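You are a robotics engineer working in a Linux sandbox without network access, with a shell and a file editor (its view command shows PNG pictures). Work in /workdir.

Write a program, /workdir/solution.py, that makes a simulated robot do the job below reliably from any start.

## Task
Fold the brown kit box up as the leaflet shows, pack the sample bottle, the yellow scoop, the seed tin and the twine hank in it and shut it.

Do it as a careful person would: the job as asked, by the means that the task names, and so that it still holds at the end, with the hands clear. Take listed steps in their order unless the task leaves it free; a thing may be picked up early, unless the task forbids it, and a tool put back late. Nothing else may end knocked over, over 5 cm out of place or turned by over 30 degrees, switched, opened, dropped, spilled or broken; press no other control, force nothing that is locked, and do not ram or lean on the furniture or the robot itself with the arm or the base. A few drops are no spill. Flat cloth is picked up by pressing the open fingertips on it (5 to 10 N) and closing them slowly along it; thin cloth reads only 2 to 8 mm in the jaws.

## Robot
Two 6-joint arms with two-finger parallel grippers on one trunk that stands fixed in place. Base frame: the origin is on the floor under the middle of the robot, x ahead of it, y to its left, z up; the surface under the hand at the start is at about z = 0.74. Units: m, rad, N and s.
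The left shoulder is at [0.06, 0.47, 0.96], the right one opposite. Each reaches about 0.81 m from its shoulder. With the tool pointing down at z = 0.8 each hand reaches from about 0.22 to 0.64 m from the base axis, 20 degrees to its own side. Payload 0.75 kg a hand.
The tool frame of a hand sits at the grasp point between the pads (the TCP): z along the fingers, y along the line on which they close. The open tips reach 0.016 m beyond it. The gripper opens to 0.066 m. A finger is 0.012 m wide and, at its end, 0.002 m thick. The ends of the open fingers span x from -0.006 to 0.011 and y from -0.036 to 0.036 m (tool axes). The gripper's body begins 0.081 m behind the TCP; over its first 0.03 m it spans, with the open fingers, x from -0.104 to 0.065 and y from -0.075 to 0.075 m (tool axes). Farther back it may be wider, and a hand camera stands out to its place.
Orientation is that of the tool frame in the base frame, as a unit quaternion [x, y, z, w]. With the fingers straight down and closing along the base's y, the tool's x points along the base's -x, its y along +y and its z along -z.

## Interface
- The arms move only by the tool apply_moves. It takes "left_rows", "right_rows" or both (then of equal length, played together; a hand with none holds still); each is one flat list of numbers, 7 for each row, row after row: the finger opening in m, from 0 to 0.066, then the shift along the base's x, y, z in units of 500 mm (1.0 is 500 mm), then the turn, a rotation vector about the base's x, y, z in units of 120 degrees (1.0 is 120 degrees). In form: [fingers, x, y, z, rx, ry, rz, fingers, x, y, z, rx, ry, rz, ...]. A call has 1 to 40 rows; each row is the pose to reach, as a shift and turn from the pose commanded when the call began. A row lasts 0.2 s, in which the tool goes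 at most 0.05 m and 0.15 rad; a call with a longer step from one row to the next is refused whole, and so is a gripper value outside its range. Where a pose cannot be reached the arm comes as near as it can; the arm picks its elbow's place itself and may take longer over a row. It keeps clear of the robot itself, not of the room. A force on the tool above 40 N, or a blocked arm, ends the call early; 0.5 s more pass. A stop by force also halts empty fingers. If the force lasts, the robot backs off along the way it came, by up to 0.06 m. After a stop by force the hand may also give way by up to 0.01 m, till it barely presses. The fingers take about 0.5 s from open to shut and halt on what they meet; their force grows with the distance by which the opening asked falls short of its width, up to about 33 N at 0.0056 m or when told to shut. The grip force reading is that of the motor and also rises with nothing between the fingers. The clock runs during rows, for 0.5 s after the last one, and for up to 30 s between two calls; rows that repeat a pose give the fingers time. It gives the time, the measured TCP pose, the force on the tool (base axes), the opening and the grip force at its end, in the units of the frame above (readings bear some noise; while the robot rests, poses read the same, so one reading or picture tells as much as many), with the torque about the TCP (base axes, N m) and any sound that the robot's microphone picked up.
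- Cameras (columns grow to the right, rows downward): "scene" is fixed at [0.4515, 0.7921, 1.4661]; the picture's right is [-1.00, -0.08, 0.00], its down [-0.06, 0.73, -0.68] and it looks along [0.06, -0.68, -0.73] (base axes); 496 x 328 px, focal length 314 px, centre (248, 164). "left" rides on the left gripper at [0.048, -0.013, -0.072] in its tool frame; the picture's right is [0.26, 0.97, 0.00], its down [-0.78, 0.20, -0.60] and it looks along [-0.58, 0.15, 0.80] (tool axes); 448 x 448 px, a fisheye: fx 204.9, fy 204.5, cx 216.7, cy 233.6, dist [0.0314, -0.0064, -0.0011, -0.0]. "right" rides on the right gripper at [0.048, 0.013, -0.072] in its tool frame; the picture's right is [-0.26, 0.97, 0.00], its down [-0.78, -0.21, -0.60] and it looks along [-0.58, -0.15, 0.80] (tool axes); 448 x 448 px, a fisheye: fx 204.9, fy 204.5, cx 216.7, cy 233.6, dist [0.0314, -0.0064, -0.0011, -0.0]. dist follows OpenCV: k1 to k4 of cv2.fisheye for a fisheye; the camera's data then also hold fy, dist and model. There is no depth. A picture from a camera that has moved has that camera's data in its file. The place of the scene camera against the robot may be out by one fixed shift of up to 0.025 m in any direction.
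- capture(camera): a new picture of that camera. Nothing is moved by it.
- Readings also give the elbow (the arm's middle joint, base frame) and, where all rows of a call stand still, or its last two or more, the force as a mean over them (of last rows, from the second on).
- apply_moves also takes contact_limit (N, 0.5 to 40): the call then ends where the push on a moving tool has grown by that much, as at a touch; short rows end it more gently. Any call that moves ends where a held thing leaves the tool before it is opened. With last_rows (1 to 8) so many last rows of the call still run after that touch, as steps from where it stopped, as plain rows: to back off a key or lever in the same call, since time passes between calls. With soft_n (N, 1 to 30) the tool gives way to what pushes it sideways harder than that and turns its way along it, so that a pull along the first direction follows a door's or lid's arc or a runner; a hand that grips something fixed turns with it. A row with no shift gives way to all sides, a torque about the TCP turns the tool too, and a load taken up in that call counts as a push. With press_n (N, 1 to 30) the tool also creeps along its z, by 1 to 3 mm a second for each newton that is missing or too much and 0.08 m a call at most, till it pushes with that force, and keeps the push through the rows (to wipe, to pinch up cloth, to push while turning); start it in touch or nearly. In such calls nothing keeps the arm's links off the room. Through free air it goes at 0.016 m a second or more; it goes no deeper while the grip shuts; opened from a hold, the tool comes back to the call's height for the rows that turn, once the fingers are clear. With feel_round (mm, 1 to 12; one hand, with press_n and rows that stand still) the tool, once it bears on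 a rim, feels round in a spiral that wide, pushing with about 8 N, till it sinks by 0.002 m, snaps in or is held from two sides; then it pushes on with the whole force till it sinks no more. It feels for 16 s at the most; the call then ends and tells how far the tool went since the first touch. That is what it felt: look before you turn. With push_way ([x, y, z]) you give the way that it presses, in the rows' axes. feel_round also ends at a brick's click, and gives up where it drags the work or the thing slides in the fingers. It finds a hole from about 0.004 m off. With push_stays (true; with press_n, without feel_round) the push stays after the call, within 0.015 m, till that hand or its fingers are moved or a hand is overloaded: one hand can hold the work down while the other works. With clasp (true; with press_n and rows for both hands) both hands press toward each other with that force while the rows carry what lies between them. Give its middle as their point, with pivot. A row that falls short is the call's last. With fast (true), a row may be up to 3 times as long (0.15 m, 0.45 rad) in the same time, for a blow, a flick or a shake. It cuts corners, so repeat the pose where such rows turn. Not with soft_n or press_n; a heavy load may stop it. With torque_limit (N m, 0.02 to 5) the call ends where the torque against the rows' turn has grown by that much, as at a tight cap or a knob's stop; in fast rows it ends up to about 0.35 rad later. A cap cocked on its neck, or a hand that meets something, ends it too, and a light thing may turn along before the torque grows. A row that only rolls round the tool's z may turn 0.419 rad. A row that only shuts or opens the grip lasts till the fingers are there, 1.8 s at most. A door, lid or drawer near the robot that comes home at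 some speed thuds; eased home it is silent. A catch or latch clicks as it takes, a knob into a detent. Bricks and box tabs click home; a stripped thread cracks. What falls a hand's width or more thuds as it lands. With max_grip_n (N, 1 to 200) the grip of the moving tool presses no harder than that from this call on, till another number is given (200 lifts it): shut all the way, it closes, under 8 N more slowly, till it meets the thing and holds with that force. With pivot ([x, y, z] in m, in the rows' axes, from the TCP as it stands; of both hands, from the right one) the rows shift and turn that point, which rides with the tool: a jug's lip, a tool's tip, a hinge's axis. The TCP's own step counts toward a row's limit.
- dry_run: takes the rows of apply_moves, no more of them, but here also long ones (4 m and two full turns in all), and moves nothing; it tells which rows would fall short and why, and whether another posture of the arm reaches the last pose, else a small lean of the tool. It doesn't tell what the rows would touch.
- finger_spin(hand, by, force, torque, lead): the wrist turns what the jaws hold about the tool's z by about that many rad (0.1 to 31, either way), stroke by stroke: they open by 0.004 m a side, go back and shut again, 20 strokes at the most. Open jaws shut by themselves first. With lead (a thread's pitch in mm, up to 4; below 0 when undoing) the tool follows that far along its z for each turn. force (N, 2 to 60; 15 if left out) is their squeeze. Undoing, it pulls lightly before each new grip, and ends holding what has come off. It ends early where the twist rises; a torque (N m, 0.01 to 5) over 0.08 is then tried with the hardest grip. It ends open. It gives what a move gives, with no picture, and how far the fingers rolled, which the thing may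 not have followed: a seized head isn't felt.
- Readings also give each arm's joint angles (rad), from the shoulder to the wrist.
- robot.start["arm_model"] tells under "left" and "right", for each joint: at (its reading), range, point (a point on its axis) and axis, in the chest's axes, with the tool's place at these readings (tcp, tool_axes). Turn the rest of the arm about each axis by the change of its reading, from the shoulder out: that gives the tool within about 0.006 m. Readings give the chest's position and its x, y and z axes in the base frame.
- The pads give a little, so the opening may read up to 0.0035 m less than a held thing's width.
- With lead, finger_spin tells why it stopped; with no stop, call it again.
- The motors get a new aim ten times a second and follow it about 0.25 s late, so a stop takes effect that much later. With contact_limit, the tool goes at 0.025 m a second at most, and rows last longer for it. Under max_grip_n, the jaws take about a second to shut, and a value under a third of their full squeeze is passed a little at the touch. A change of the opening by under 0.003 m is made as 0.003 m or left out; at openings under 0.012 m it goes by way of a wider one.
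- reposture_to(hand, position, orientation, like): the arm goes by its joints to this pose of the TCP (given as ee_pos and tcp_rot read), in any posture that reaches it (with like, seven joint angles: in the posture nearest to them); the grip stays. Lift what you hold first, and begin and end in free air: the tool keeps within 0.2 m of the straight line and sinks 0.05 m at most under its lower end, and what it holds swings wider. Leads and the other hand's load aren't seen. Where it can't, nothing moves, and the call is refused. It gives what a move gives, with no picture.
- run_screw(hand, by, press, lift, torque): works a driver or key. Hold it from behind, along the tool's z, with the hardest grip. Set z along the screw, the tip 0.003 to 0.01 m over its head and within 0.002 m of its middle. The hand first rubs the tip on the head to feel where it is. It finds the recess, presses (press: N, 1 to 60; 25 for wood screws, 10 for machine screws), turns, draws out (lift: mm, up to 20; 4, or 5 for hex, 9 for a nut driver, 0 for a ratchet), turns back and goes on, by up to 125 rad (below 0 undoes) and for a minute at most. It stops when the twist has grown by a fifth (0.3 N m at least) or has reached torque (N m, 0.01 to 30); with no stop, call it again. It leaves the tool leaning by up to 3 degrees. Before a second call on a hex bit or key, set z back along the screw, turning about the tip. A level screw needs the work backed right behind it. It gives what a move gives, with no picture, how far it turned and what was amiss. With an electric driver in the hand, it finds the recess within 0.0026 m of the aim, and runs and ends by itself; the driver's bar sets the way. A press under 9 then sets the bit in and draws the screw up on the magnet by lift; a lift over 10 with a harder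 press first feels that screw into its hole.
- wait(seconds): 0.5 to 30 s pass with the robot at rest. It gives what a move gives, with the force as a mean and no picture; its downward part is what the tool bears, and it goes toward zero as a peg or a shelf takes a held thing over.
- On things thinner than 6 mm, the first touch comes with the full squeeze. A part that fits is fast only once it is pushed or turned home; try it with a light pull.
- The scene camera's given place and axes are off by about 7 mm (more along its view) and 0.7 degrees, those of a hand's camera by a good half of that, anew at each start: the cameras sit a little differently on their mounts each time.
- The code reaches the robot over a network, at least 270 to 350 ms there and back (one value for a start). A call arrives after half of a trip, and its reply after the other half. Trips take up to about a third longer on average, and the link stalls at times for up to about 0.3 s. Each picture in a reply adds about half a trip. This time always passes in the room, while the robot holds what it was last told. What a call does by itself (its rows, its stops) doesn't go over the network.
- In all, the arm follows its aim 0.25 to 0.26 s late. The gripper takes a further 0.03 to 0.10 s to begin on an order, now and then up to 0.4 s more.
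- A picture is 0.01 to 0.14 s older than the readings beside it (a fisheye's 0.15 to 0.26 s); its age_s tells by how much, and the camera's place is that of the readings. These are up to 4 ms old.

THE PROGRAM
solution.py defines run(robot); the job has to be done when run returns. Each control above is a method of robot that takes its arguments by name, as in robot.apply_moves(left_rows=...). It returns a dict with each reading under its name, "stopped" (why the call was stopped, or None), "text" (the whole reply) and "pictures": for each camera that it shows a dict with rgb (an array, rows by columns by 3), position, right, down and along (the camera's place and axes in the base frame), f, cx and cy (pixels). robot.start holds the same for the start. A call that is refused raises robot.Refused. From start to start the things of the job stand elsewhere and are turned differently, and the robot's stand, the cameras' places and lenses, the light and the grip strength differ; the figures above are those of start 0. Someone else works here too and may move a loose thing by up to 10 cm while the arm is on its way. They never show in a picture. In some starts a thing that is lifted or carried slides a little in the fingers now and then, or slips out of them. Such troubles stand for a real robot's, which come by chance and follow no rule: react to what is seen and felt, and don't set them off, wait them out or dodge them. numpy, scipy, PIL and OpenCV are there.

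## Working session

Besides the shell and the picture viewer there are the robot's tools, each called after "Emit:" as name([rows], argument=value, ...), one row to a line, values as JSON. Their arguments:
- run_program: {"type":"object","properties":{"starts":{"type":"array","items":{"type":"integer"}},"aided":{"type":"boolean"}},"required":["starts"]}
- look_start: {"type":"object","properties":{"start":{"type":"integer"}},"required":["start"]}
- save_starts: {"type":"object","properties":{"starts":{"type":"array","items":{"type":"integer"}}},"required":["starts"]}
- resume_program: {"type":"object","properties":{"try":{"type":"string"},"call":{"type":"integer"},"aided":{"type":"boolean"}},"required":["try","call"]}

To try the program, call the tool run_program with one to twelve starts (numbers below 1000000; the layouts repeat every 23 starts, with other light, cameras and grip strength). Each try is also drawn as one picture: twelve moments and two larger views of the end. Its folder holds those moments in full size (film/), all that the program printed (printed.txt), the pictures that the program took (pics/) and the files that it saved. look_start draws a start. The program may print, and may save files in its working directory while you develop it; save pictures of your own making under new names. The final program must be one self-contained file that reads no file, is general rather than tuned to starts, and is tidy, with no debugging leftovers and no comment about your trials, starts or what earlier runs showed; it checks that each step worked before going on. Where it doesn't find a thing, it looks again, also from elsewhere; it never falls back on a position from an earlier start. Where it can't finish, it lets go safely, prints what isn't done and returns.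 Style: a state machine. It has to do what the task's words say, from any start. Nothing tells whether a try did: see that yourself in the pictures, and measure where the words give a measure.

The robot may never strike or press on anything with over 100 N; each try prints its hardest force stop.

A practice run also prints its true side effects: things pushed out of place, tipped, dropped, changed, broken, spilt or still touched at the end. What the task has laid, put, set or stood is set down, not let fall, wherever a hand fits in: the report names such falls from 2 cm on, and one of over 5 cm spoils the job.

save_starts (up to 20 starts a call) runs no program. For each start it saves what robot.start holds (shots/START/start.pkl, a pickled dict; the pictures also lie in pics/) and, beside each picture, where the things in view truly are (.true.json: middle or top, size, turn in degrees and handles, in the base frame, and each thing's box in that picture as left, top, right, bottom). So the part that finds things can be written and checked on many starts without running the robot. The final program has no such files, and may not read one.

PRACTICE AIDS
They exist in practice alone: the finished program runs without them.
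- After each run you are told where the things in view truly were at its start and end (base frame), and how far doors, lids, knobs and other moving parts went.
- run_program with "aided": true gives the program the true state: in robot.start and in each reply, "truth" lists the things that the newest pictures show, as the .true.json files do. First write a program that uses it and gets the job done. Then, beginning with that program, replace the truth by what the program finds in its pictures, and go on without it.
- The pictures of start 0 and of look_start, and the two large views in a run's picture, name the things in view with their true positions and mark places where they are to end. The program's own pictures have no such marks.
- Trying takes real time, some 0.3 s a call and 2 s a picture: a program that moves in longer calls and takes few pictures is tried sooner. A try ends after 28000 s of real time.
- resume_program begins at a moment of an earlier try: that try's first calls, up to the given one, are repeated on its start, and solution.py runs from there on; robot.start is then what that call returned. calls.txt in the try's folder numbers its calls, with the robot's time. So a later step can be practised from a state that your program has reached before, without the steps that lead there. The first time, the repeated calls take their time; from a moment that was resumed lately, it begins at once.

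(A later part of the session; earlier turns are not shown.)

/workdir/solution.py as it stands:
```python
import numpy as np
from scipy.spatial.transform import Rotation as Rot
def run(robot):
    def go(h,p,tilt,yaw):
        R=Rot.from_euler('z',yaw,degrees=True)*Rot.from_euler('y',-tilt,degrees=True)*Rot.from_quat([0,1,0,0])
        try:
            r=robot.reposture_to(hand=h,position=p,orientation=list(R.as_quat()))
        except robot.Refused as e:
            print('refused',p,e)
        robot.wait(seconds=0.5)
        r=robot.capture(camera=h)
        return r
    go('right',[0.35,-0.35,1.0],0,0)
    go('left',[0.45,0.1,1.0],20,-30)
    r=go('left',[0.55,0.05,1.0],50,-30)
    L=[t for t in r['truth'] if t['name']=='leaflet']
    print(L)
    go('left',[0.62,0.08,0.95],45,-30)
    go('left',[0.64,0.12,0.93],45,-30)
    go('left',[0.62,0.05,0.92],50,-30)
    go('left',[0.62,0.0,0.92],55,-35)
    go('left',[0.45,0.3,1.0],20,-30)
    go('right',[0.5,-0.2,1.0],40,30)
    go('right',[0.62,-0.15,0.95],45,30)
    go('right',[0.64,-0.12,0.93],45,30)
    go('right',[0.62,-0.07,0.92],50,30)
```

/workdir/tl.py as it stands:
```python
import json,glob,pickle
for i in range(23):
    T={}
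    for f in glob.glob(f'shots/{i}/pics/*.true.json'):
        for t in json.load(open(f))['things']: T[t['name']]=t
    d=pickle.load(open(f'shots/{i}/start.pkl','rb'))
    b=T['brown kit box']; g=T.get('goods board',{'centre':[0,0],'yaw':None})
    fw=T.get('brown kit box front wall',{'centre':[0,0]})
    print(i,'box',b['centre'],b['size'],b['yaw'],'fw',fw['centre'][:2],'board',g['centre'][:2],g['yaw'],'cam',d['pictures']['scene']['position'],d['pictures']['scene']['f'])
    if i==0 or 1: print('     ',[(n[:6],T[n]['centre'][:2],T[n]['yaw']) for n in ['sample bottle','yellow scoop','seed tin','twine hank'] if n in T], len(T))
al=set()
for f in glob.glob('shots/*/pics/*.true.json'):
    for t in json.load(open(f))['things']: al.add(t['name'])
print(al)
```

View /workdir/v/a.png

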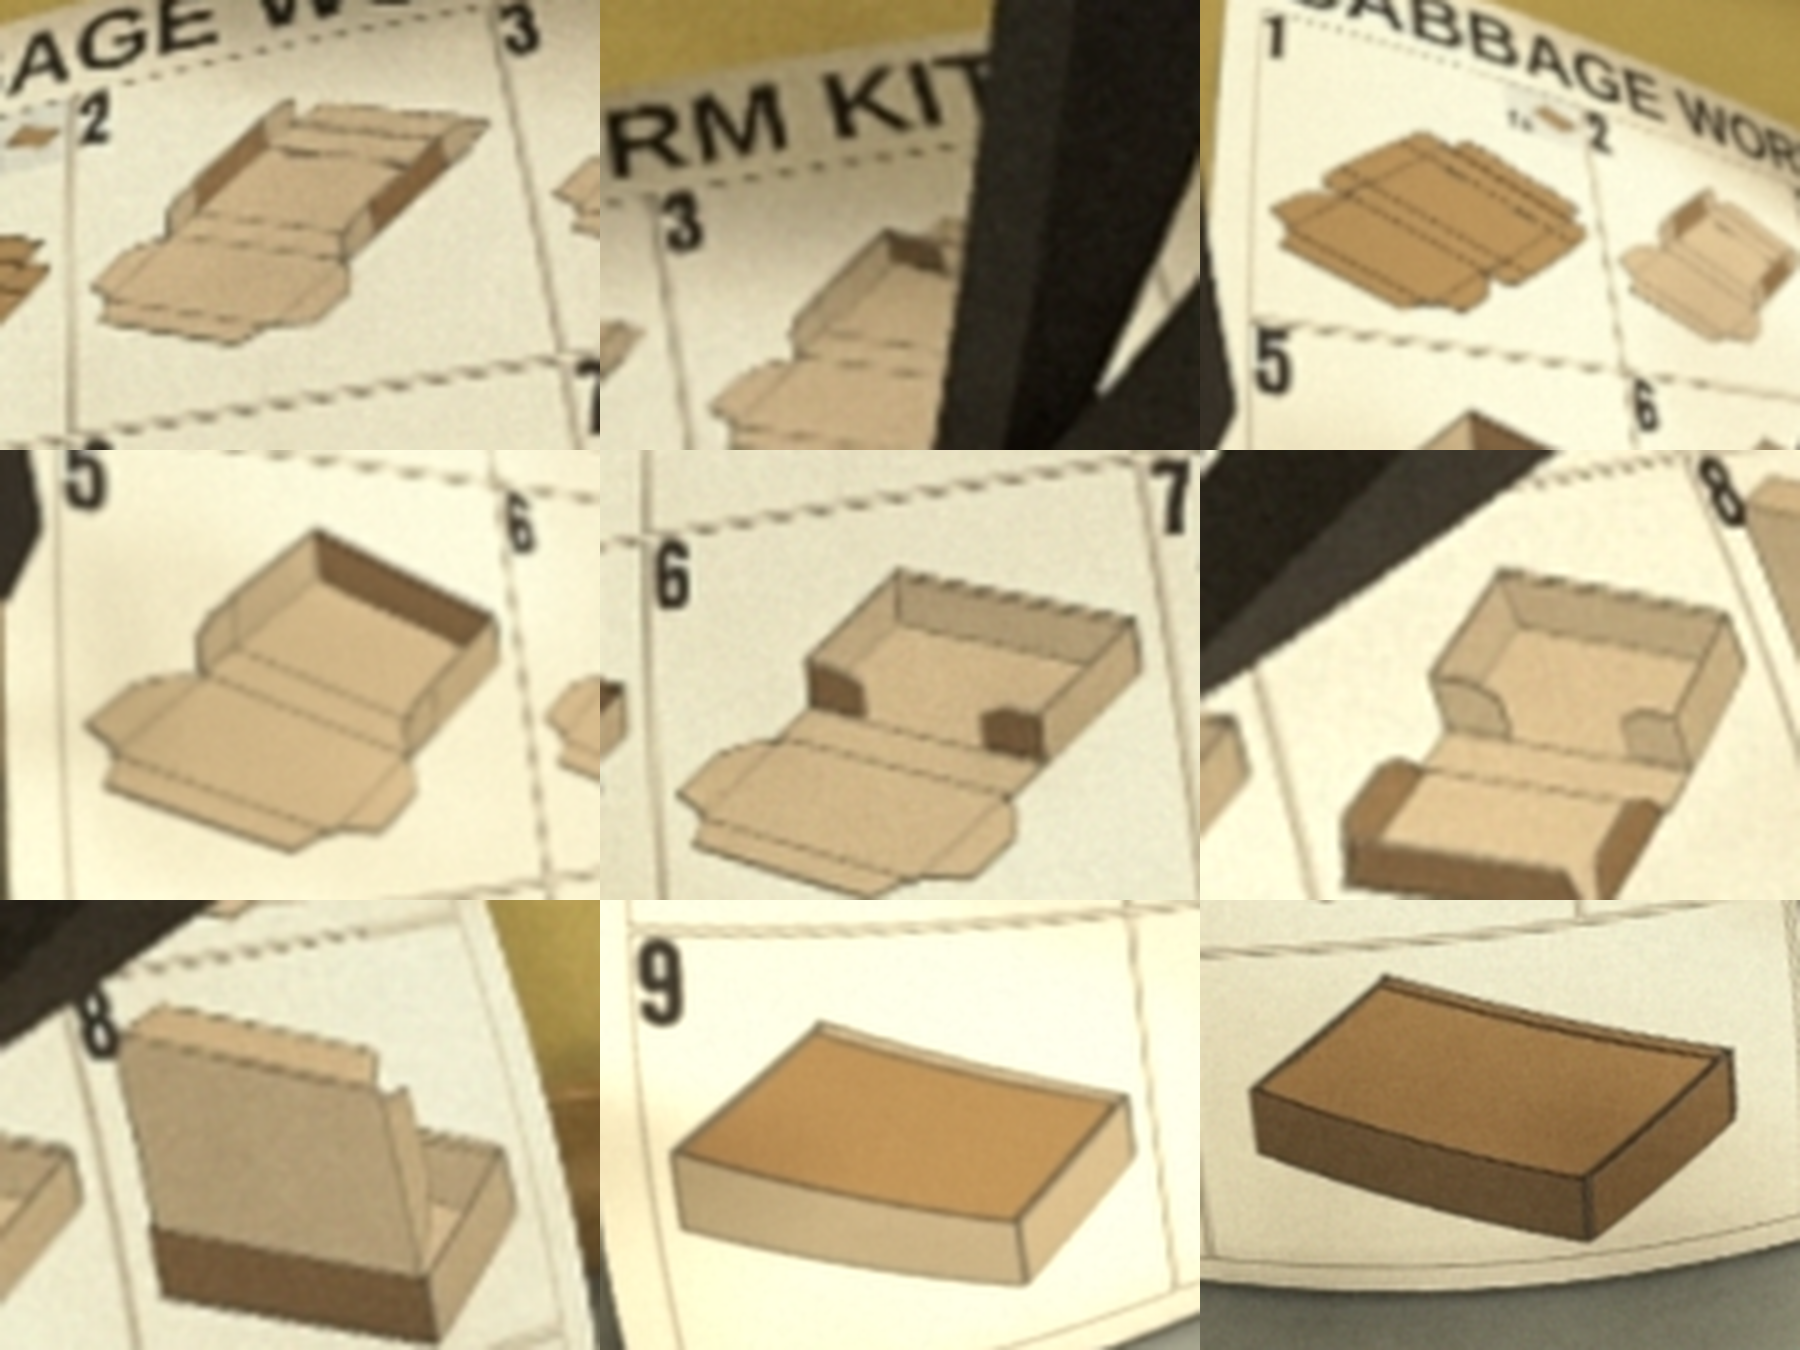

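```bash
cd /workdir; mkdir -p dev
cat > dev/lib0.py <<'E'
import math, pickle
import numpy as np
from scipy.spatial.transform import Rotation as Rot
np.set_printoptions(precision=4,suppress=True,linewidth=200)
rad=math.radians
def Rx(a): return Rot.from_euler('x',a).as_matrix()
def Ry(a): return Rot.from_euler('y',a).as_matrix()
def Rz(a): return Rot.from_euler('z',a).as_matrix()
def rv(R): return Rot.from_matrix(R).as_rotvec()
def mat(v): return Rot.from_rotvec(v).as_matrix()
DOWN=np.diag([-1.,1.,-1.])
SH={'left':np.array([0.06,0.47,0.96]),'right':np.array([0.06,-0.47,0.96])}
SG={'left':-1,'right':1}
LO=np.array([-3.054,-1.815,0.035,-3.054,-1.832,-3.054]);HI=np.array([3.054,1.2217,3.106,3.054,2.199,3.054])
def fk(h,q):
    s=SG[h];R1=Rz(s*q[0]);R2=R1@Ry(q[1]);R3=R2@Ry(q[2]);R=R3@Rz(s*q[3])@Ry(q[4])@Rz(s*q[5])
    e=SH[h]+R2@[0.0596,0,0.3];w=e+R3@[0,0,0.3]
    return w+R@[0,0,0.1997],R
def ik(h,p,R):
    s=SG[h];w=np.asarray(p)-0.1997*R[:,2]-SH[h]
    a1=math.atan2(w[1],w[0]);r=math.hypot(w[0],w[1]);D=math.hypot(r,w[2]);L1=0.30586
    c=(L1*L1+D*D-0.09)/(2*L1*D)
    if abs(c)>1: return None
    u=math.atan2(r,w[2])-math.acos(c);psi=math.atan2(r-L1*math.sin(u),w[2]-L1*math.cos(u))
    M=(Rz(a1)@Ry(psi)).T@R
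    q5=math.acos(max(-1,min(1,M[2,2])));a4=math.atan2(M[1,2],M[0,2]);a6=math.atan2(M[2,1],-M[2,0])
    return np.array([s*a1,u-0.1961,psi-u+0.1961,s*a4,q5,s*a6])
class Bot:
    def __init__(s,robot):
        s.r=robot;s.last=robot.start;s.cmd={};s.g={};s.log=[];s.T={}
        for h in SH:
            s.cmd[h]=s.meas(h);s.g[h]=0.066
        s.upd(robot.start)
    def upd(s,r):
        for t in r.get('truth',[]) or []: s.T[t['name'].replace('brown kit box ','')]=t
    def meas(s,h):
        q=np.array(s.last[h+'_joint angles'])[[0,1,3,4,5,6]]
        return np.array(s.last[h+'_ee_pos']),Rot.from_quat(s.last[h+'_tcp_rot']).as_matrix()
    def repost(s,h,p,R):
        q=ik(h,p,R)
        s.last=s.r.reposture_to(hand=h,position=[float(x) for x in p],orientation=[float(x) for x in Rot.from_matrix(R).as_quat()],like=[float(x) for x in np.insert(q,2,0)])
        s.cmd[h]=(np.array(p,float),R)
    def expand(s,h,wps,v,w):
        p,R=s.cmd[h];g=s.g[h];out=[]
        for wp in wps:
            p1=p if wp[0] is None else np.asarray(wp[0],float);R1=R if wp[1] is None else wp[1];g1=g if len(wp)<3 or wp[2] is None else wp[2]
            d=rv(R1@R.T);n=max(1,math.ceil(np.linalg.norm(p1-p)/v-1e-6),math.ceil(np.linalg.norm(d)/w-1e-6),wp[3] if len(wp)>3 else 1)
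            for i in range(1,n+1): out.append((p+(p1-p)*i/n,mat(d*i/n)@R,g+(g1-g)*i/n))
            p,R,g=p1,R1,g1
        return out
    def move(s,v=0.03,w=0.12,opts={},**hs):
        seq={h:s.expand(h,x,v,w) for h,x in hs.items()};n=max(len(x) for x in seq.values())
        for x in seq.values(): x+= [x[-1]]*(n-len(x))
        i=0
        while i<n:
            k=min(n,i+40)
            for h,x in seq.items():
                for j in range(i,k):
                    if np.linalg.norm(rv(x[j][1]@s.cmd[h][1].T))>2.6: k=j;break
            a={}
            for h,x in seq.items():
                p0,R0=s.cmd[h];rows=[]
                for p,R,g in x[i:k]: rows+=[min(0.066,max(0.,float(g)))]+list(map(float,(p-p0)/0.5))+list(map(float,rv(R@R0.T)/rad(120)))
                a[h+'_rows']=rows
            s.last=s.r.apply_moves(**a,**opts)
            for h,x in seq.items(): s.cmd[h]=x[k-1][:2];s.g[h]=x[k-1][2]
            if s.last['stopped']:
                print('STOP',s.last['stopped'])
                for h in seq: s.cmd[h]=s.meas(h)
                return False
            for l in s.last['text'].split('\n'):
                if not l.startswith(('clock','left_','right_','chest','left joints','right joints')): print('  !',l[:200])
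            i=k
        return True
    def cap(s,c,tag=''):
        r=s.r.capture(camera=c);s.upd(r);pic=r['pictures'][c]
        s.log.append(dict(cam=c,tag=tag,pic=pic,truth=r.get('truth'),last={k:v for k,v in s.last.items() if k not in('pictures','truth','text')},cmd=dict(s.cmd)))
        return pic
    def save(s): pickle.dump(s.log,open('log.pkl','wb'))
    def st(s,h,tag=''):
        p,R=s.meas(h);c,C=s.cmd[h]
        print(tag,h[0],'p',p,'err',((p-c)*1000).round(1),np.degrees(rv(R@C.T)).round(1),'F',np.array(s.last.get(h+'_mean force',s.last[h+'_contact_force'])).round(1),'g',s.last[h+'_gripper_width'],s.last[h+'_grasp_force'])
    def angles(s):
        b=s.T['brown kit box']
        print('   box',b['centre'],b['yaw'],b['tilt'],{''.join(x[0] for x in n.split()):t['now'] for n,t in s.T.items() if 'now' in t and abs(t['now'])>0.5})
    def frame(s):
        b=s.T['brown kit box'];return np.array([b['centre'][0],b['centre'][1],0.74]),Rz(rad(b['yaw']))
E
cat > dev/e1.py <<'E'
def run(robot):
    B=Bot(robot);c,Rb=B.frame();h='left'
    B.move(right=[([0.35,-0.3,1.0],DOWN)])
    for (x,y,z,yaw,tx,ty) in [(0,0,0.2,0,0,0),(0,0.06,0.14,0,0,20),(0,-0.08,0.08,0,0,20),(0.1,-0.08,0.05,0,0,20),(-0.1,-0.08,0.05,0,0,20),(-0.1,0.08,0.05,0,0,20),(0.1,0.08,0.05,0,0,20),(0.08,0.2,0.06,0,0,20),(-0.08,0.2,0.06,0,0,20),(0,0.1,0.12,-90,0,20),(0,0,0.06,-90,0,0),(0,0,0.06,-90,30,0),(0,0,0.06,-90,-30,0),(0,0,0.06,-180,0,0),(0,0,0.06,-90,0,0),(0,0,0.06,0,0,0),(0,0,0.06,0,30,0),(0,0,0.06,0,-30,0),(0,0,0.06,0,0,-30),(0,0,0.06,0,0,0)]:
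        R=Rb@Rz(rad(yaw))@Rx(rad(tx))@Ry(rad(-ty))@DOWN
        B.move(left=[(c+Rb@[x,y,z],R),(None,None,None,2)]);B.st(h,str((x,y,z,yaw,tx,ty)));B.cap(h)
    for g in (0.04,0.02,0.0):
        B.move(left=[(None,None,g,3),(None,None,None,2)]);B.st(h);B.cap(h)
    for z in (0.04,0.035,0.03,0.025,0.02,0.015,0.01,0.005,0.0,0.005,0.01,0.015,0.02,0.025,0.03,0.04):
        B.move(left=[(c+[0,0,z],None),(None,None,None,2)]);B.st(h,z)
    B.save()
E
cat > mk.sh <<'E'
cat "$@" > /workdir/solution.py
E
sh mk.sh dev/lib0.py dev/e1.py
```

```text
(no output)
```

Emit:
run_program(starts=[6], aided=true)

```text
start 6: the program ran to its end; ended at 97 s after 63 calls; force stops 0; side effects: none; picture: runs/006_start6/film.png
truly, at the start (base frame, m): brown kit box middle [0.433, 0.147, 0.741], turned 20.0 degrees; sample bottle middle [0.425, -0.279, 0.759], turned 86.0 degrees; brown kit box inside top [0.432, 0.148, 0.743], turned 20.0 degrees; yellow scoop middle [0.432, -0.173, 0.759], turned 86.0 degrees; seed tin middle [0.51, -0.293, 0.759], turned 86.0 degrees; twine hank middle [0.517, -0.183, 0.759], turned 86.0 degrees; goods board middle [0.473, -0.235, 0.748], turned 86.0 degrees; brown kit box left side middle [0.317, 0.105, 0.741], turned to 0.0 degrees (shut 90.0, open 0.0); brown kit box left front ear middle [0.347, 0.02, 0.741], turned to -0.0 degrees (shut 90.0, open 0.0); brown kit box front wall middle [0.462, 0.063, 0.741], turned to -0.0 degrees (shut 90.0, open 0.0); brown kit box left back ear middle [0.288, 0.188, 0.741], turned to 0.0 degrees (shut 90.0, open 0.0); brown kit box wall top middle [0.471, 0.04, 0.741], turned to -0.0 degrees (shut 90.0, open 0.0); brown kit box inner wall middle [0.479, 0.017, 0.741], turned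 to -0.0 degrees (shut 90.0, open 0.0); brown kit box back wall middle [0.403, 0.23, 0.741], turned to -0.0 degrees (shut 90.0, open 0.0); brown kit box left lid wing middle [0.268, 0.273, 0.741], turned to 0.0 degrees (shut 90.0, open 0.0); brown kit box lid middle [0.375, 0.308, 0.741], turned to -0.0 degrees (shut 90.0, open 0.0)
truly, at the end (base frame, m): brown kit box middle [0.431, 0.148, 0.742], turned 19.0 degrees; sample bottle middle [0.425, -0.279, 0.759], turned 86.0 degrees; brown kit box inside top [0.43, 0.15, 0.743], turned 19.0 degrees; yellow scoop middle [0.432, -0.173, 0.759], turned 86.0 degrees; seed tin middle [0.51, -0.293, 0.759], turned 86.0 degrees; twine hank middle [0.517, -0.183, 0.759], turned 86.0 degrees; brown kit box back wall middle [0.401, 0.231, 0.741], turned to -0.0 degrees (shut 90.0, open 0.0); brown kit box front wall middle [0.46, 0.065, 0.742], turned to 0.0 degrees (shut 90.0, open 0.0); brown kit box left side middle [0.315, 0.107, 0.742], turned to 0.0 degrees (shut 90.0, open 0.0); brown kit box wall top middle [0.469, 0.041, 0.742], turned to -0.0 degrees (shut 90.0, open 0.0); brown kit box right side middle [0.547, 0.189, 0.742], turned to 0.0 degrees (shut 90.0, open 0.0); brown kit box inner wall middle [0.477, 0.018, 0.742], turned to -0.0 degrees (shut 90.0, open 0.0); brown kit box left back ear middle [0.286, 0.19, 0.742], turned to 0.0 degrees (shut 90.0, open 0.0); brown kit box left front ear middle [0.345, 0.022, 0.742], turned to 0.0 degrees (shut 90.0, open 0.0); brown kit box right back ear middle [0.518, 0.272, 0.742], turned to 0.0 degrees (shut 90.0, open 0.0); brown kit box right front ear middle [0.577, 0.104, 0.742], turned to 0.0 degrees (shut 90.0, open 0.0)
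truly, parts that move: brown kit box left side turns from 90 (shut) to 0 (open) degrees: 0 at the start, 0 to 0 on the way, 0 at the end; brown kit box left front ear turns from 90 (shut) to 0 (open) degrees: -0 at the start, -0 to -0 on the way, 0 at the end; brown kit box front wall turns from 90 (shut) to 0 (open) degrees: -0 at the start, -0 to -0 on the way, 0 at the end; brown kit box left back ear turns from 90 (shut) to 0 (open) degrees: 0 at the start, 0 to 0 on the way, 0 at the end; brown kit box wall top turns from 90 (shut) to 0 (open) degrees: -0 at the start, -0 to -0 on the way, -0 at the end; brown kit box inner wall turns from 90 (shut) to 0 (open) degrees: -0 at the start, -0 to -0 on the way, -0 at the end; brown kit box back wall turns from 90 (shut) to 0 (open) degrees: -0 at the start, -0 to -0 on the way, -0 at the end; brown kit box left lid wing turns from 90 (shut) to 0 (open) degrees: 0 at the start, 0 to 0 on the way, 0 at the end
0, 0.06, 0, 0, 0) l p [0.428  0.1531 0.7885] err [ -5.    6.1 -11.5] [1.  0.9 0. ] F [ 8.2 -6.6 -5.6] g 0.0659 0.0
(0, 0, 0.06, 0, 30, 0) l p [0.4308 0.1492 0.8042] err [-2.2  2.2  4.2] [-0.5 -0.4 -0.3] F [-15.9  16.7   2.2] g 0.0659 0.0
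(0, 0, 0.06, 0, -30, 0) l p [0.4262 0.1504 0.7896] err [ -6.8   3.4 -10.4] [0.6 1.  0.3] F [11.1 -7.9 -7.6] g 0.0659 0.2
(0, 0, 0.06, 0, 0, -30) l p [0.4291 0.1487 0.8054] err [-3.9  1.7  5.4] [-0.2 -0.5  0.5] F [-16.1   9.2   2.9] g 0.0659 0.1
(0, 0, 0.06, 0, 0, 0) l p [0.4273 0.1533 0.7878] err [ -5.7   6.3 -12.2] [0.9 1.4 0. ] F [ 13.8 -10.9  -5.8] g 0.0659 0.1
 l p [0.4273 0.1532 0.7887] err [ -5.7   6.2 -11.3] [0.8 0.8 0. ] F [ 13.1 -11.1  -5.6] g 0.0401 0.1
 l p [0.4275 0.153  0.7887] err [ -5.5   6.  -11.3] [0.8 0.7 0. ] F [10.7 -8.8 -5.3] g 0.0202 0.0
 l p [0.4264 0.1535 0.7887] err [ -6.6   6.5 -11.3] [0.9 1.  0. ] F [ 6.3 -5.  -5.4] g 0.0 16.3
0.04 l p [0.4324 0.1487 0.7883] err [-0.6  1.7  8.3] [-0.6 -0.7  0. ] F [ 4.2 -3.1  3. ] g 0.0 16.4
0.035 l p [0.4323 0.1486 0.7842] err [-0.7  1.6  9.2] [-0.7 -0.8  0. ] F [ 3.1 -2.1  4.8] g 0.0 16.0
0.03 l p [0.4323 0.1485 0.779 ] err [-0.7  1.5  9. ] [-0.7 -0.8  0. ] F [ 1.6 -1.8  4.4] g 0.0 16.5
0.025 l p [0.4328 0.1482 0.7738] err [-0.2  1.2  8.8] [-0.7 -0.8  0. ] F [ 2.2 -2.   4.5] g 0.0 16.4
0.02 l p [0.4324 0.1485 0.7689] err [-0.6  1.5  8.9] [-0.7 -0.8  0. ] F [ 2.7 -2.   4.7] g 0.0 16.7
0.015 l p [0.4324 0.1487 0.7636] err [-0.6  1.7  8.6] [-0.7 -0.8  0. ] F [ 2.8 -2.4  4.6] g 0.0 16.1
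0.01 l p [0.4325 0.1484 0.7598] err [-0.5  1.4  9.8] [-0.8 -0.9  0. ] F [ 3.  -2.1  4.6] g 0.0 16.1
0.005 l p [0.4325 0.1484 0.7584] err [-0.5  1.4 13.4] [-0.9 -1.1  0.1] F [ 1.8 -1.2 10.6] g 0.0 15.6
0.0 l p [0.433  0.148  0.7584] err [ 0.   1.  18.4] [-0.8 -1.2  0. ] F [-5.2  5.2 18.1] g 0.0 16.6
0.005 l p [0.433  0.148  0.7584] err [ 0.   1.  13.4] [-0.9 -1.2  0. ] F [-3.4  3.3 15.5] g 0.0 15.9
0.01 l p [0.4329 0.148  0.7584] err [-0.1  1.   8.4] [-0.8 -1.2  0. ] F [-1.6  0.9  8.6] g 0.0 15.8
0.015 l p [0.4312 0.1495 0.7586] err [-1.8  2.5  3.6] [-0.5 -0.7  0. ] F [-2.8  2.6  2.4] g 0.0 16.3
0.02 l p [0.4295 0.1509 0.7587] err [-3.5  3.9 -1.3] [-0.1 -0.1  0. ] F [ 0.2 -0.1 -1.2] g 0.0 16.7
0.025 l p [0.428  0.1519 0.7586] err [-5.   4.9 -6.4] [0.3 0.2 0. ] F [ 6.  -5.6 -4.2] g 0.0 16.1
0.03 l p [0.4267 0.1533 0.7585] err [ -6.3   6.3 -11.5] [0.6 0.6 0. ] F [ 6.4 -5.7 -6.4] g 0.0 16.4
0.04 l p [0.4252 0.1546 0.765 ] err [ -7.8   7.6 -15. ] [1. 1. 0.] F [ 3.6 -3.2 -7.8] g 0.0 16.2
```

```bash
cd /workdir; ls runs/*6_start6; cat runs/*6_start6/printed.txt
```

```text
calls.txt
film
film.png
log.pkl
pics
printed.txt
solution.py
(0, 0, 0.2, 0, 0, 0) l p [0.4279 0.1458 0.9468] err [-5.1 -1.2  6.8] [-0.4 -0.8 -0.4] F [ 1.8 -2.   5.1] g 0.0659 0.0
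(0, 0.06, 0.14, 0, 0, 20) l p [0.4079 0.2041 0.8744] err [-4.6  0.7 -5.6] [ 0.9  1.  -0.2] F [ 10.6 -10.1  -3.2] g 0.0659 0.1
(0, -0.08, 0.08, 0, 0, 20) l p [0.457  0.0776 0.8218] err [-3.4  5.8  1.8] [-0.1 -0.4 -0.5] F [-10.7  14.8   1.8] g 0.0659 0.0
(0.1, -0.08, 0.05, 0, 0, 20) l p [0.5496 0.1089 0.7915] err [-4.7  2.9  1.5] [-0.3 -0.2 -0.4] F [-18.   16.    2.4] g 0.0659 0.1
(-0.1, -0.08, 0.05, 0, 0, 20) l p [0.363  0.0438 0.7763] err [ -3.4   6.2 -13.7] [ 1.4  0.4 -0.3] F [  8.9 -15.8  -7.6] g 0.0659 0.0
(-0.1, 0.08, 0.05, 0, 0, 20) l p [0.307  0.1953 0.7844] err [-4.7  7.3 -5.6] [ 1.1  0.1 -0.4] F [  5.5 -10.7  -6.8] g 0.0659 0.1
(0.1, 0.08, 0.05, 0, 0, 20) l p [0.4943 0.2577 0.7965] err [-5.3  1.3  6.5] [-0.5 -0.4 -0.4] F [-10.9   6.5   2.8] g 0.0659 0.0
(0.08, 0.2, 0.06, 0, 0, 20) l p [0.4343 0.3662 0.7958] err [-5.5  3.9 -4.2] [-0.   0.8  0. ] F [10.6 -5.3 -6.4] g 0.0659 0.2
(-0.08, 0.2, 0.06, 0, 0, 20) l p [0.2863 0.3102 0.8033] err [-3.1  2.6  3.3] [ 0.  -0.1 -0.2] F [ 7.6 -6.5 -7.6] g 0.0659 0.0
(0, 0.1, 0.12, -90, 0, 20) l p [0.3936 0.2417 0.8666] err [-5.2  0.7  6.6] [-0.9  1.2 -0.5] F [-10.4   4.2   1.1] g 0.0659 0.1
(0, 0, 0.06, -90, 0, 0) l p [0.4311 0.1503 0.8049] err [-1.9  3.3  4.9] [-0.8  1.3 -0. ] F [-10.9   9.4   2.2] g 0.0659 0.1
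(0, 0, 0.06, -90, 30, 0) l p [0.4287 0.1549 0.7896] err [ -4.3   7.9 -10.4] [ 0.9  2.3 -0.1] F [  9.8 -11.8  -6.9] g 0.0659 0.1
(0, 0, 0.06, -90, -30, 0) l p [0.429  0.1506 0.8043] err [-4.   3.6  4.3] [-0.2  1.2  0.3] F [-16.5   9.6   2.6] g 0.0659 0.1
(0, 0, 0.06, -180, 0, 0) l p [0.4276 0.1524 0.7867] err [ -5.4   5.4 -13.3] [2.5 3.5 0.5] F [ 14.3 -12.   -5.8] g 0.0659 0.1
(0, 0, 0.06, -90, 0, 0) l p [0.4267 0.1515 0.7873] err [ -6.3   4.5 -12.7] [ 0.6  3.1 -0.4] F [ 13.7 -12.7  -5.7] g 0.0659 0.0
(0, 0, 0.06, 0, 0, 0) l p [0.428  0.1531 0.7885] err [ -5.    6.1 -11.5] [1.  0.9 0. ] F [ 8.2 -6.6 -5.6] g 0.0659 0.0
(0, 0, 0.06, 0, 30, 0) l p [0.4308 0.1492 0.8042] err [-2.2  2.2  4.2] [-0.5 -0.4 -0.3] F [-15.9  16.7   2.2] g 0.0659 0.0
(0, 0, 0.06, 0, -30, 0) l p [0.4262 0.1504 0.7896] err [ -6.8   3.4 -10.4] [0.6 1.  0.3] F [11.1 -7.9 -7.6] g 0.0659 0.2
(0, 0, 0.06, 0, 0, -30) l p [0.4291 0.1487 0.8054] err [-3.9  1.7  5.4] [-0.2 -0.5  0.5] F [-16.1   9.2   2.9] g 0.0659 0.1
(0, 0, 0.06, 0, 0, 0) l p [0.4273 0.1533 0.7878] err [ -5.7   6.3 -12.2] [0.9 1.4 0. ] F [ 13.8 -10.9  -5.8] g 0.0659 0.1
 l p [0.4273 0.1532 0.7887] err [ -5.7   6.2 -11.3] [0.8 0.8 0. ] F [ 13.1 -11.1  -5.6] g 0.0401 0.1
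 l p [0.4275 0.153  0.7887] err [ -5.5   6.  -11.3] [0.8 0.7 0. ] F [10.7 -8.8 -5.3] g 0.0202 0.0
 l p [0.4264 0.1535 0.7887] err [ -6.6   6.5 -11.3] [0.9 1.  0. ] F [ 6.3 -5.  -5.4] g 0.0 16.3
0.04 l p [0.4324 0.1487 0.7883] err [-0.6  1.7  8.3] [-0.6 -0.7  0. ] F [ 4.2 -3.1  3. ] g 0.0 16.4
0.035 l p [0.4323 0.1486 0.7842] err [-0.7  1.6  9.2] [-0.7 -0.8  0. ] F [ 3.1 -2.1  4.8] g 0.0 16.0
0.03 l p [0.4323 0.1485 0.779 ] err [-0.7  1.5  9. ] [-0.7 -0.8  0. ] F [ 1.6 -1.8  4.4] g 0.0 16.5
0.025 l p [0.4328 0.1482 0.7738] err [-0.2  1.2  8.8] [-0.7 -0.8  0. ] F [ 2.2 -2.   4.5] g 0.0 16.4
0.02 l p [0.4324 0.1485 0.7689] err [-0.6  1.5  8.9] [-0.7 -0.8  0. ] F [ 2.7 -2.   4.7] g 0.0 16.7
0.015 l p [0.4324 0.1487 0.7636] err [-0.6  1.7  8.6] [-0.7 -0.8  0. ] F [ 2.8 -2.4  4.6] g 0.0 16.1
0.01 l p [0.4325 0.1484 0.7598] err [-0.5  1.4  9.8] [-0.8 -0.9  0. ] F [ 3.  -2.1  4.6] g 0.0 16.1
0.005 l p [0.4325 0.1484 0.7584] err [-0.5  1.4 13.4] [-0.9 -1.1  0.1] F [ 1.8 -1.2 10.6] g 0.0 15.6
0.0 l p [0.433  0.148  0.7584] err [ 0.   1.  18.4] [-0.8 -1.2  0. ] F [-5.2  5.2 18.1] g 0.0 16.6
0.005 l p [0.433  0.148  0.7584] err [ 0.   1.  13.4] [-0.9 -1.2  0. ] F [-3.4  3.3 15.5] g 0.0 15.9
0.01 l p [0.4329 0.148  0.7584] err [-0.1  1.   8.4] [-0.8 -1.2  0. ] F [-1.6  0.9  8.6] g 0.0 15.8
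0.015 l p [0.4312 0.1495 0.7586] err [-1.8  2.5  3.6] [-0.5 -0.7  0. ] F [-2.8  2.6  2.4] g 0.0 16.3
0.02 l p [0.4295 0.1509 0.7587] err [-3.5  3.9 -1.3] [-0.1 -0.1  0. ] F [ 0.2 -0.1 -1.2] g 0.0 16.7
0.025 l p [0.428  0.1519 0.7586] err [-5.   4.9 -6.4] [0.3 0.2 0. ] F [ 6.  -5.6 -4.2] g 0.0 16.1
0.03 l p [0.4267 0.1533 0.7585] err [ -6.3   6.3 -11.5] [0.6 0.6 0. ] F [ 6.4 -5.7 -6.4] g 0.0 16.4
0.04 l p [0.4252 0.1546 0.765 ] err [ -7.8   7.6 -15. ] [1. 1. 0.] F [ 3.6 -3.2 -7.8] g 0.0 16.2
```

```bash
cd /workdir; cat > dev/vis0.py <<'E'
import cv2
def project(pic,P,pose=None):
    C=np.array([pic['right'],pic['down'],pic['along']]);o=pic['position']
    if pose is not None: o,C=pose[0],pose[1].T
    X=(np.asarray(P)-o)@C.T
    if 'dist' in pic:
        r=np.hypot(X[...,0],X[...,1]);th=np.arctan2(r,X[...,2]);k=pic['dist'];t2=th*th
        s=th*(1+t2*(k[0]+t2*(k[1]+t2*(k[2]+t2*k[3]))))/np.maximum(r,1e-9)
        return np.stack([pic['f']*X[...,0]*s+pic['cx'],pic['fy']*X[...,1]*s+pic['cy']],-1)
    return np.stack([pic['f']*X[...,0]/X[...,2]+pic['cx'],pic['f']*X[...,1]/X[...,2]+pic['cy']],-1)
def rectify(pic,c,Rb,xs,ys,z=0.003,pose=None):
    X,Y=np.meshgrid(xs,ys);P=np.stack([X,Y,X*0+z],-1)@Rb.T+c
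    uv=project(pic,P,pose).astype(np.float32)
    return cv2.remap(np.ascontiguousarray(pic['rgb']),uv[...,0]-0.0,uv[...,1]-0.0,cv2.INTER_CUBIC)
E
cat > t.py <<'E'
exec(open('dev/lib0.py').read());exec(open('dev/vis0.py').read())
L=pickle.load(open('runs/006_start6/log.pkl','rb'))
ims=[l['pic']['rgb'][::-1,::-1,::-1] for l in L]
sel=[1,2,3,4,5,6,7,8,9,20,21,22]
cv2.imwrite('v/a.png',np.vstack([np.hstack([ims[j] for j in sel[i*4:i*4+4]]) for i in range(3)]))
E
python3 t.py
```

```text
(no output)
```

View /workdir/v/a.png

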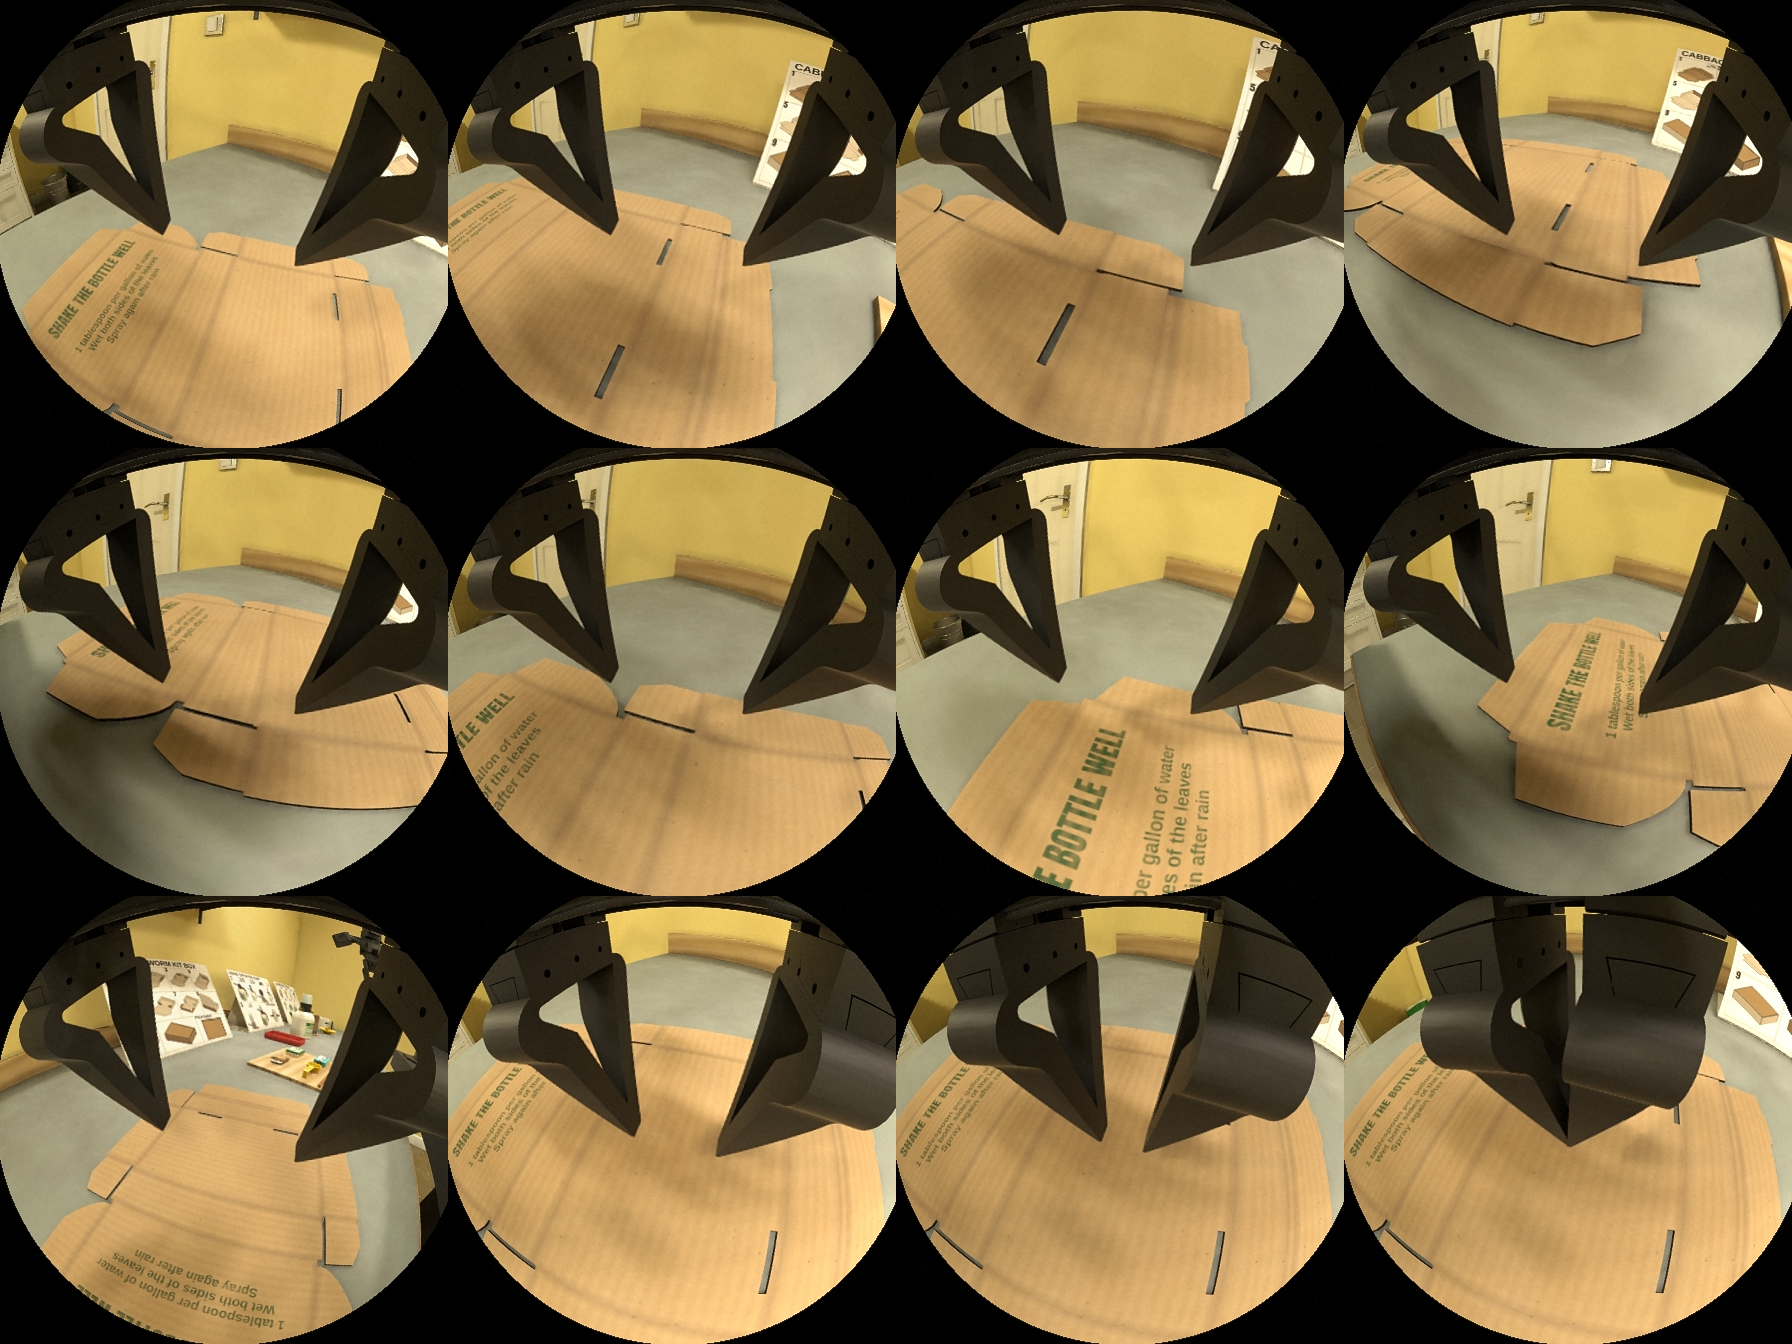

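```bash
cd /workdir; cat > t.py <<'E'
exec(open('dev/lib0.py').read());exec(open('dev/vis0.py').read())
L=pickle.load(open('runs/006_start6/log.pkl','rb'))
c=np.array([0.433,0.147,0.74]);Rb=Rz(rad(20))
xs=np.arange(-0.17,0.17,0.0005);ys=np.arange(0.29,-0.19,-0.0005)
out=[]
for j in (1,9,0):
    im=rectify(L[j]['pic'],c,Rb,xs,ys)[...,::-1].copy()
    for x in (-101.5,101.5,-145,145): cv2.line(im,(int((x+170)*2),0),(int((x+170)*2),959),(255,0,0),1)
    for y in (-158.5,-116.5,-109.5,-66.5,66.5,109.7,232.5,267.5): cv2.line(im,(0,int((290-y)*2)),(680,int((290-y)*2)),(255,0,0),1)
    out.append(im)
cv2.imwrite('v/a.png',np.hstack(out))
E
python3 t.py
```

```text
(no output)
```

View /workdir/v/a.png

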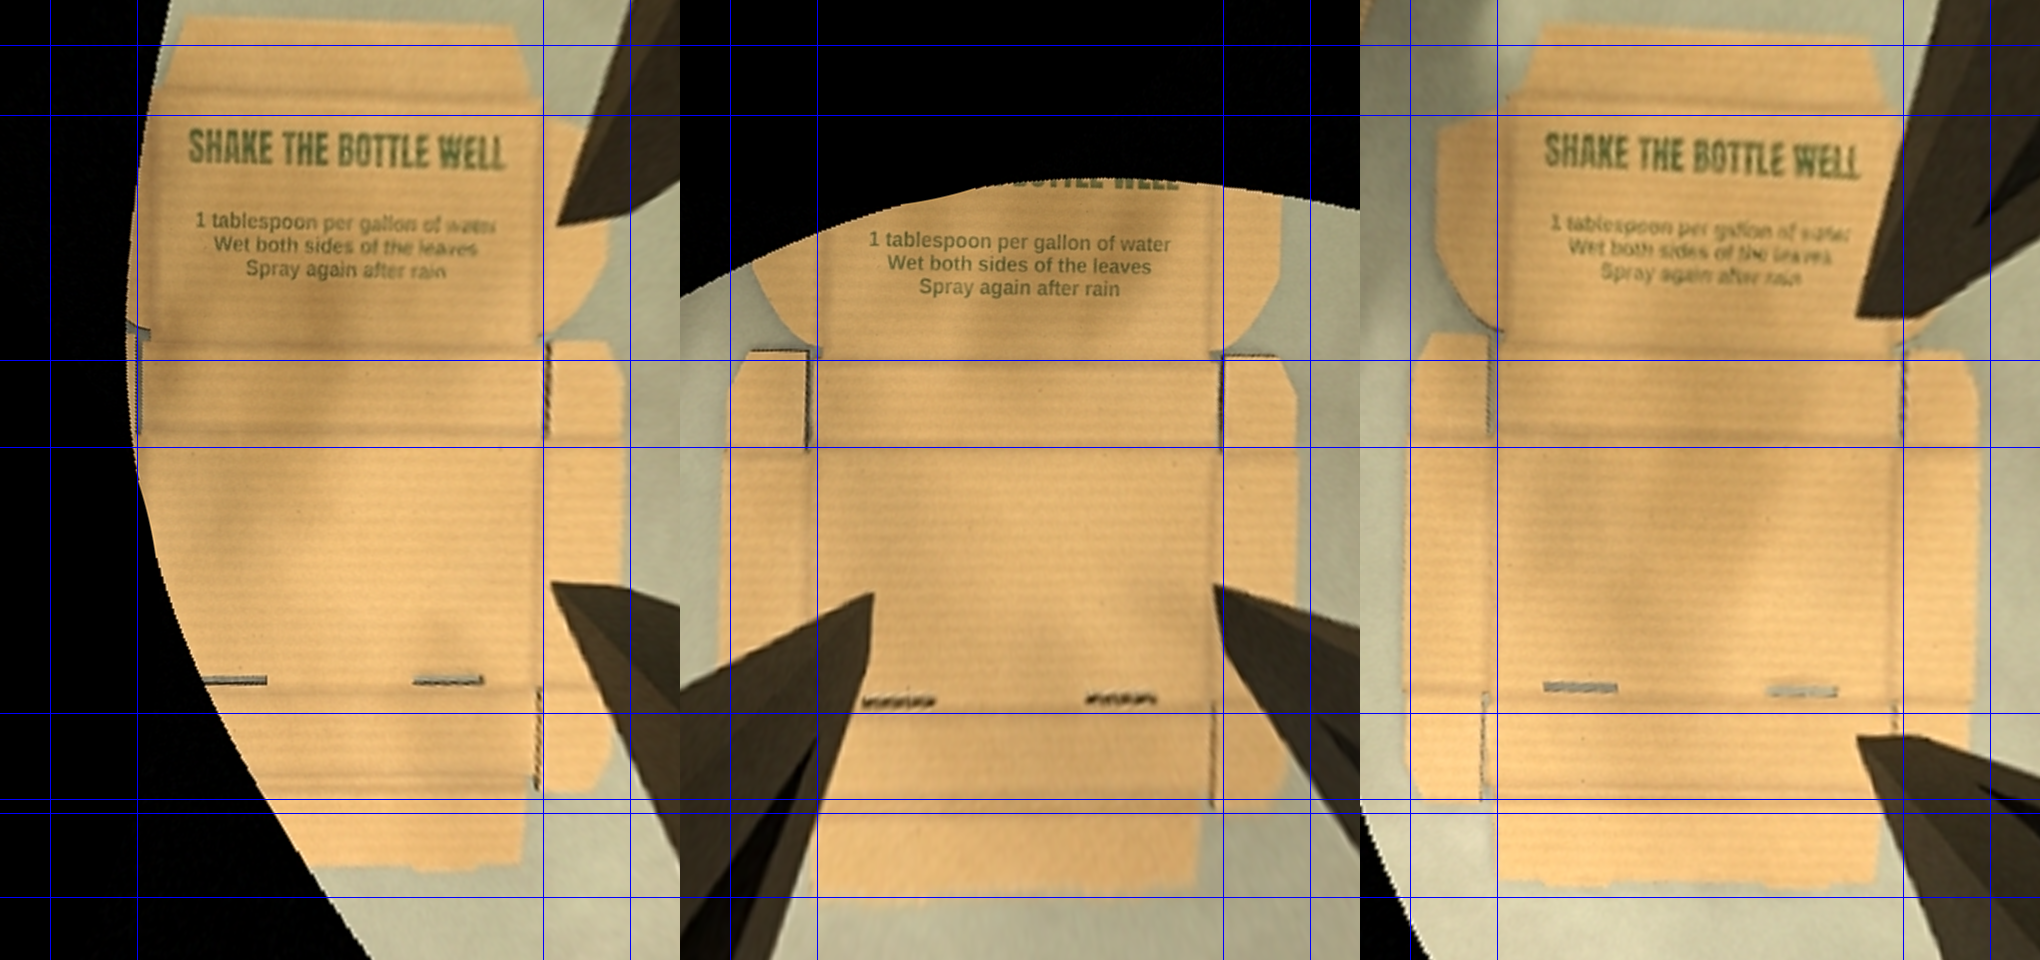

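```bash
cd /workdir; cat > t.py <<'E'
exec(open('dev/lib0.py').read());exec(open('dev/vis0.py').read())
L=pickle.load(open('runs/006_start6/log.pkl','rb'))
prev=None
np.set_printoptions(precision=1,suppress=True,linewidth=200)
for l in L:
    q=ik('left',*l['cmd']['left']);m=np.array(l['last']['left_joint angles'])[[0,1,3,4,5,6]]
    p,R=fk('left',m)
    print((m-q)*1000,'  dq',(q-prev)*1000 if prev is not None else '', (p-l['last']['left_ee_pos'])*1000)
    prev=q
E
python3 t.py
```

```text
[  9.3 -26.8  21.5  -2.  -10.3   2.3]   dq  [ 0.1 -0.   0. ]
[ 5.7 10.2  5.2  6.3  8.6 -5.2]   dq [  74.6 -180.   552.3 -404.3 -482.9  307.4] [-0.5  0.1 -0.7]
[ -0.6 -31.4  55.   -8.  -28.9   3.1]   dq [ 109.3  496.6 -664.8   32.3  192.5   31.7] [-0.1 -0.3  0.1]
[  1.9 -36.9  69.3  -3.2 -37.7   6.9]   dq [-164.5  223.4 -335.3   35.2   50.8 -204.8] [-0.2 -0.7 -0.1]
[  1.7  16.9  21.2  -9.3 -10.8   4.5]   dq [ 349.2 -252.8  504.2  -67.9 -116.9  440.4] [-0.1  0.7 -0.3]
[  4.8   5.5  25.7 -20.9  -9.4  18.3]   dq [ -62.1 -394.5  773.5 -159.4 -358.4  177.2] [-0.2 -0.1 -0.7]
[  1.9 -32.3  36.7  -2.6 -15.8   2.2]   dq [-457.1  194.8 -379.   121.6    6.4 -580.9] [-0.3  0.2 -0.3]
[ -7.6   0.3  17.1  14.7  -8.2 -20.3]   dq [-169.5 -257.7  443.6  -99.3 -218.6  -28.5] [-0.4 -0.3 -0.1]
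[  4.1 -23.   14.4   7.1   6.  -10.2]   dq [ 450.2 -198.7  351.7 -191.4   29.9  636. ] [-0.2 -0.3  0.3]
[ -8.6 -18.9   3.7  24.6  37.9 -24.7]   dq [ -362.3    84.9  -448.3  1122.5   158.  -2865.6] [-0.5  0.3 -0.4]
[-11.7 -14.7   9.7  28.   14.3 -28. ]   dq [ 232.1  461.8 -613.  -389.4  376.6  516.3] [-0.5 -0.1 -0.1]
[-12.3  11.3   9.9  37.5  -0.4 -42.3]   dq [ 193.7  -57.   220.9 -704.5 -205.3  672.3] [ 0.1  0.1 -0.2]
[ -6.1 -15.4  20.4  12.5  12.2  -3.4]   dq [-353.2  289.7 -577.5 1109.   678.4 -931.9] [ 0.1 -0.5  0.6]
[ -3.7  46.3 -37.3   5.   64.3   1.8]   dq [  159.6  -232.7   356.6  -404.5  -473.2 -1311.3] [0.5 0.1 0.4]
[ -8.7  29.3  -6.3  30.   24.3 -30. ]   dq [   0.     0.     0.     0.     0.  1570.8] [ 0.  -0.4  0.1]
[ -1.7  13.3  21.7  -2.  -10.7  -3.7]   dq [   0.     0.     0.     0.     0.  1570.8] [-0.2 -0.1 -0.5]
[  0.9 -38.6  58.6  -0.2 -32.    1.9]   dq [  83.5  391.9 -675.9 -212.8  763.3   87.3] [ 0.  -0.1  0.1]
[ 2.3 11.5 18.6 15.  -8.5 -8.6]   dq [ -202.5  -554.1  1105.    977.8 -1355.5  -855.5] [ 0.1 -0.   0.3]
[  0.9 -32.4  45.4   2.5 -22.8  -0.2]   dq [ -40.6  394.9 -785.8 -360.5 1065.4  508.6] [ 0.1 -0.2 -0.7]
[-3.7 15.3 19.7  5.  -4.7 -6.7]   dq [ 159.6 -232.7  356.6 -404.5 -473.2  259.5] [-0.3  0.1 -0.3]
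[ -1.7   8.3  28.7   0.  -17.7  -1.7]   dq [0. 0. 0. 0. 0. 0.] [ 0.1 -0.2 -0.1]
[ -1.7   8.3  28.7  -3.  -17.7   2.3]   dq [0. 0. 0. 0. 0. 0.] [ 0.2  0.3 -0.1]
[ -1.7   8.3  28.7  -2.  -11.7   2.3]   dq [0. 0. 0. 0. 0. 0.] [ 0.3  0.5 -0. ]
```

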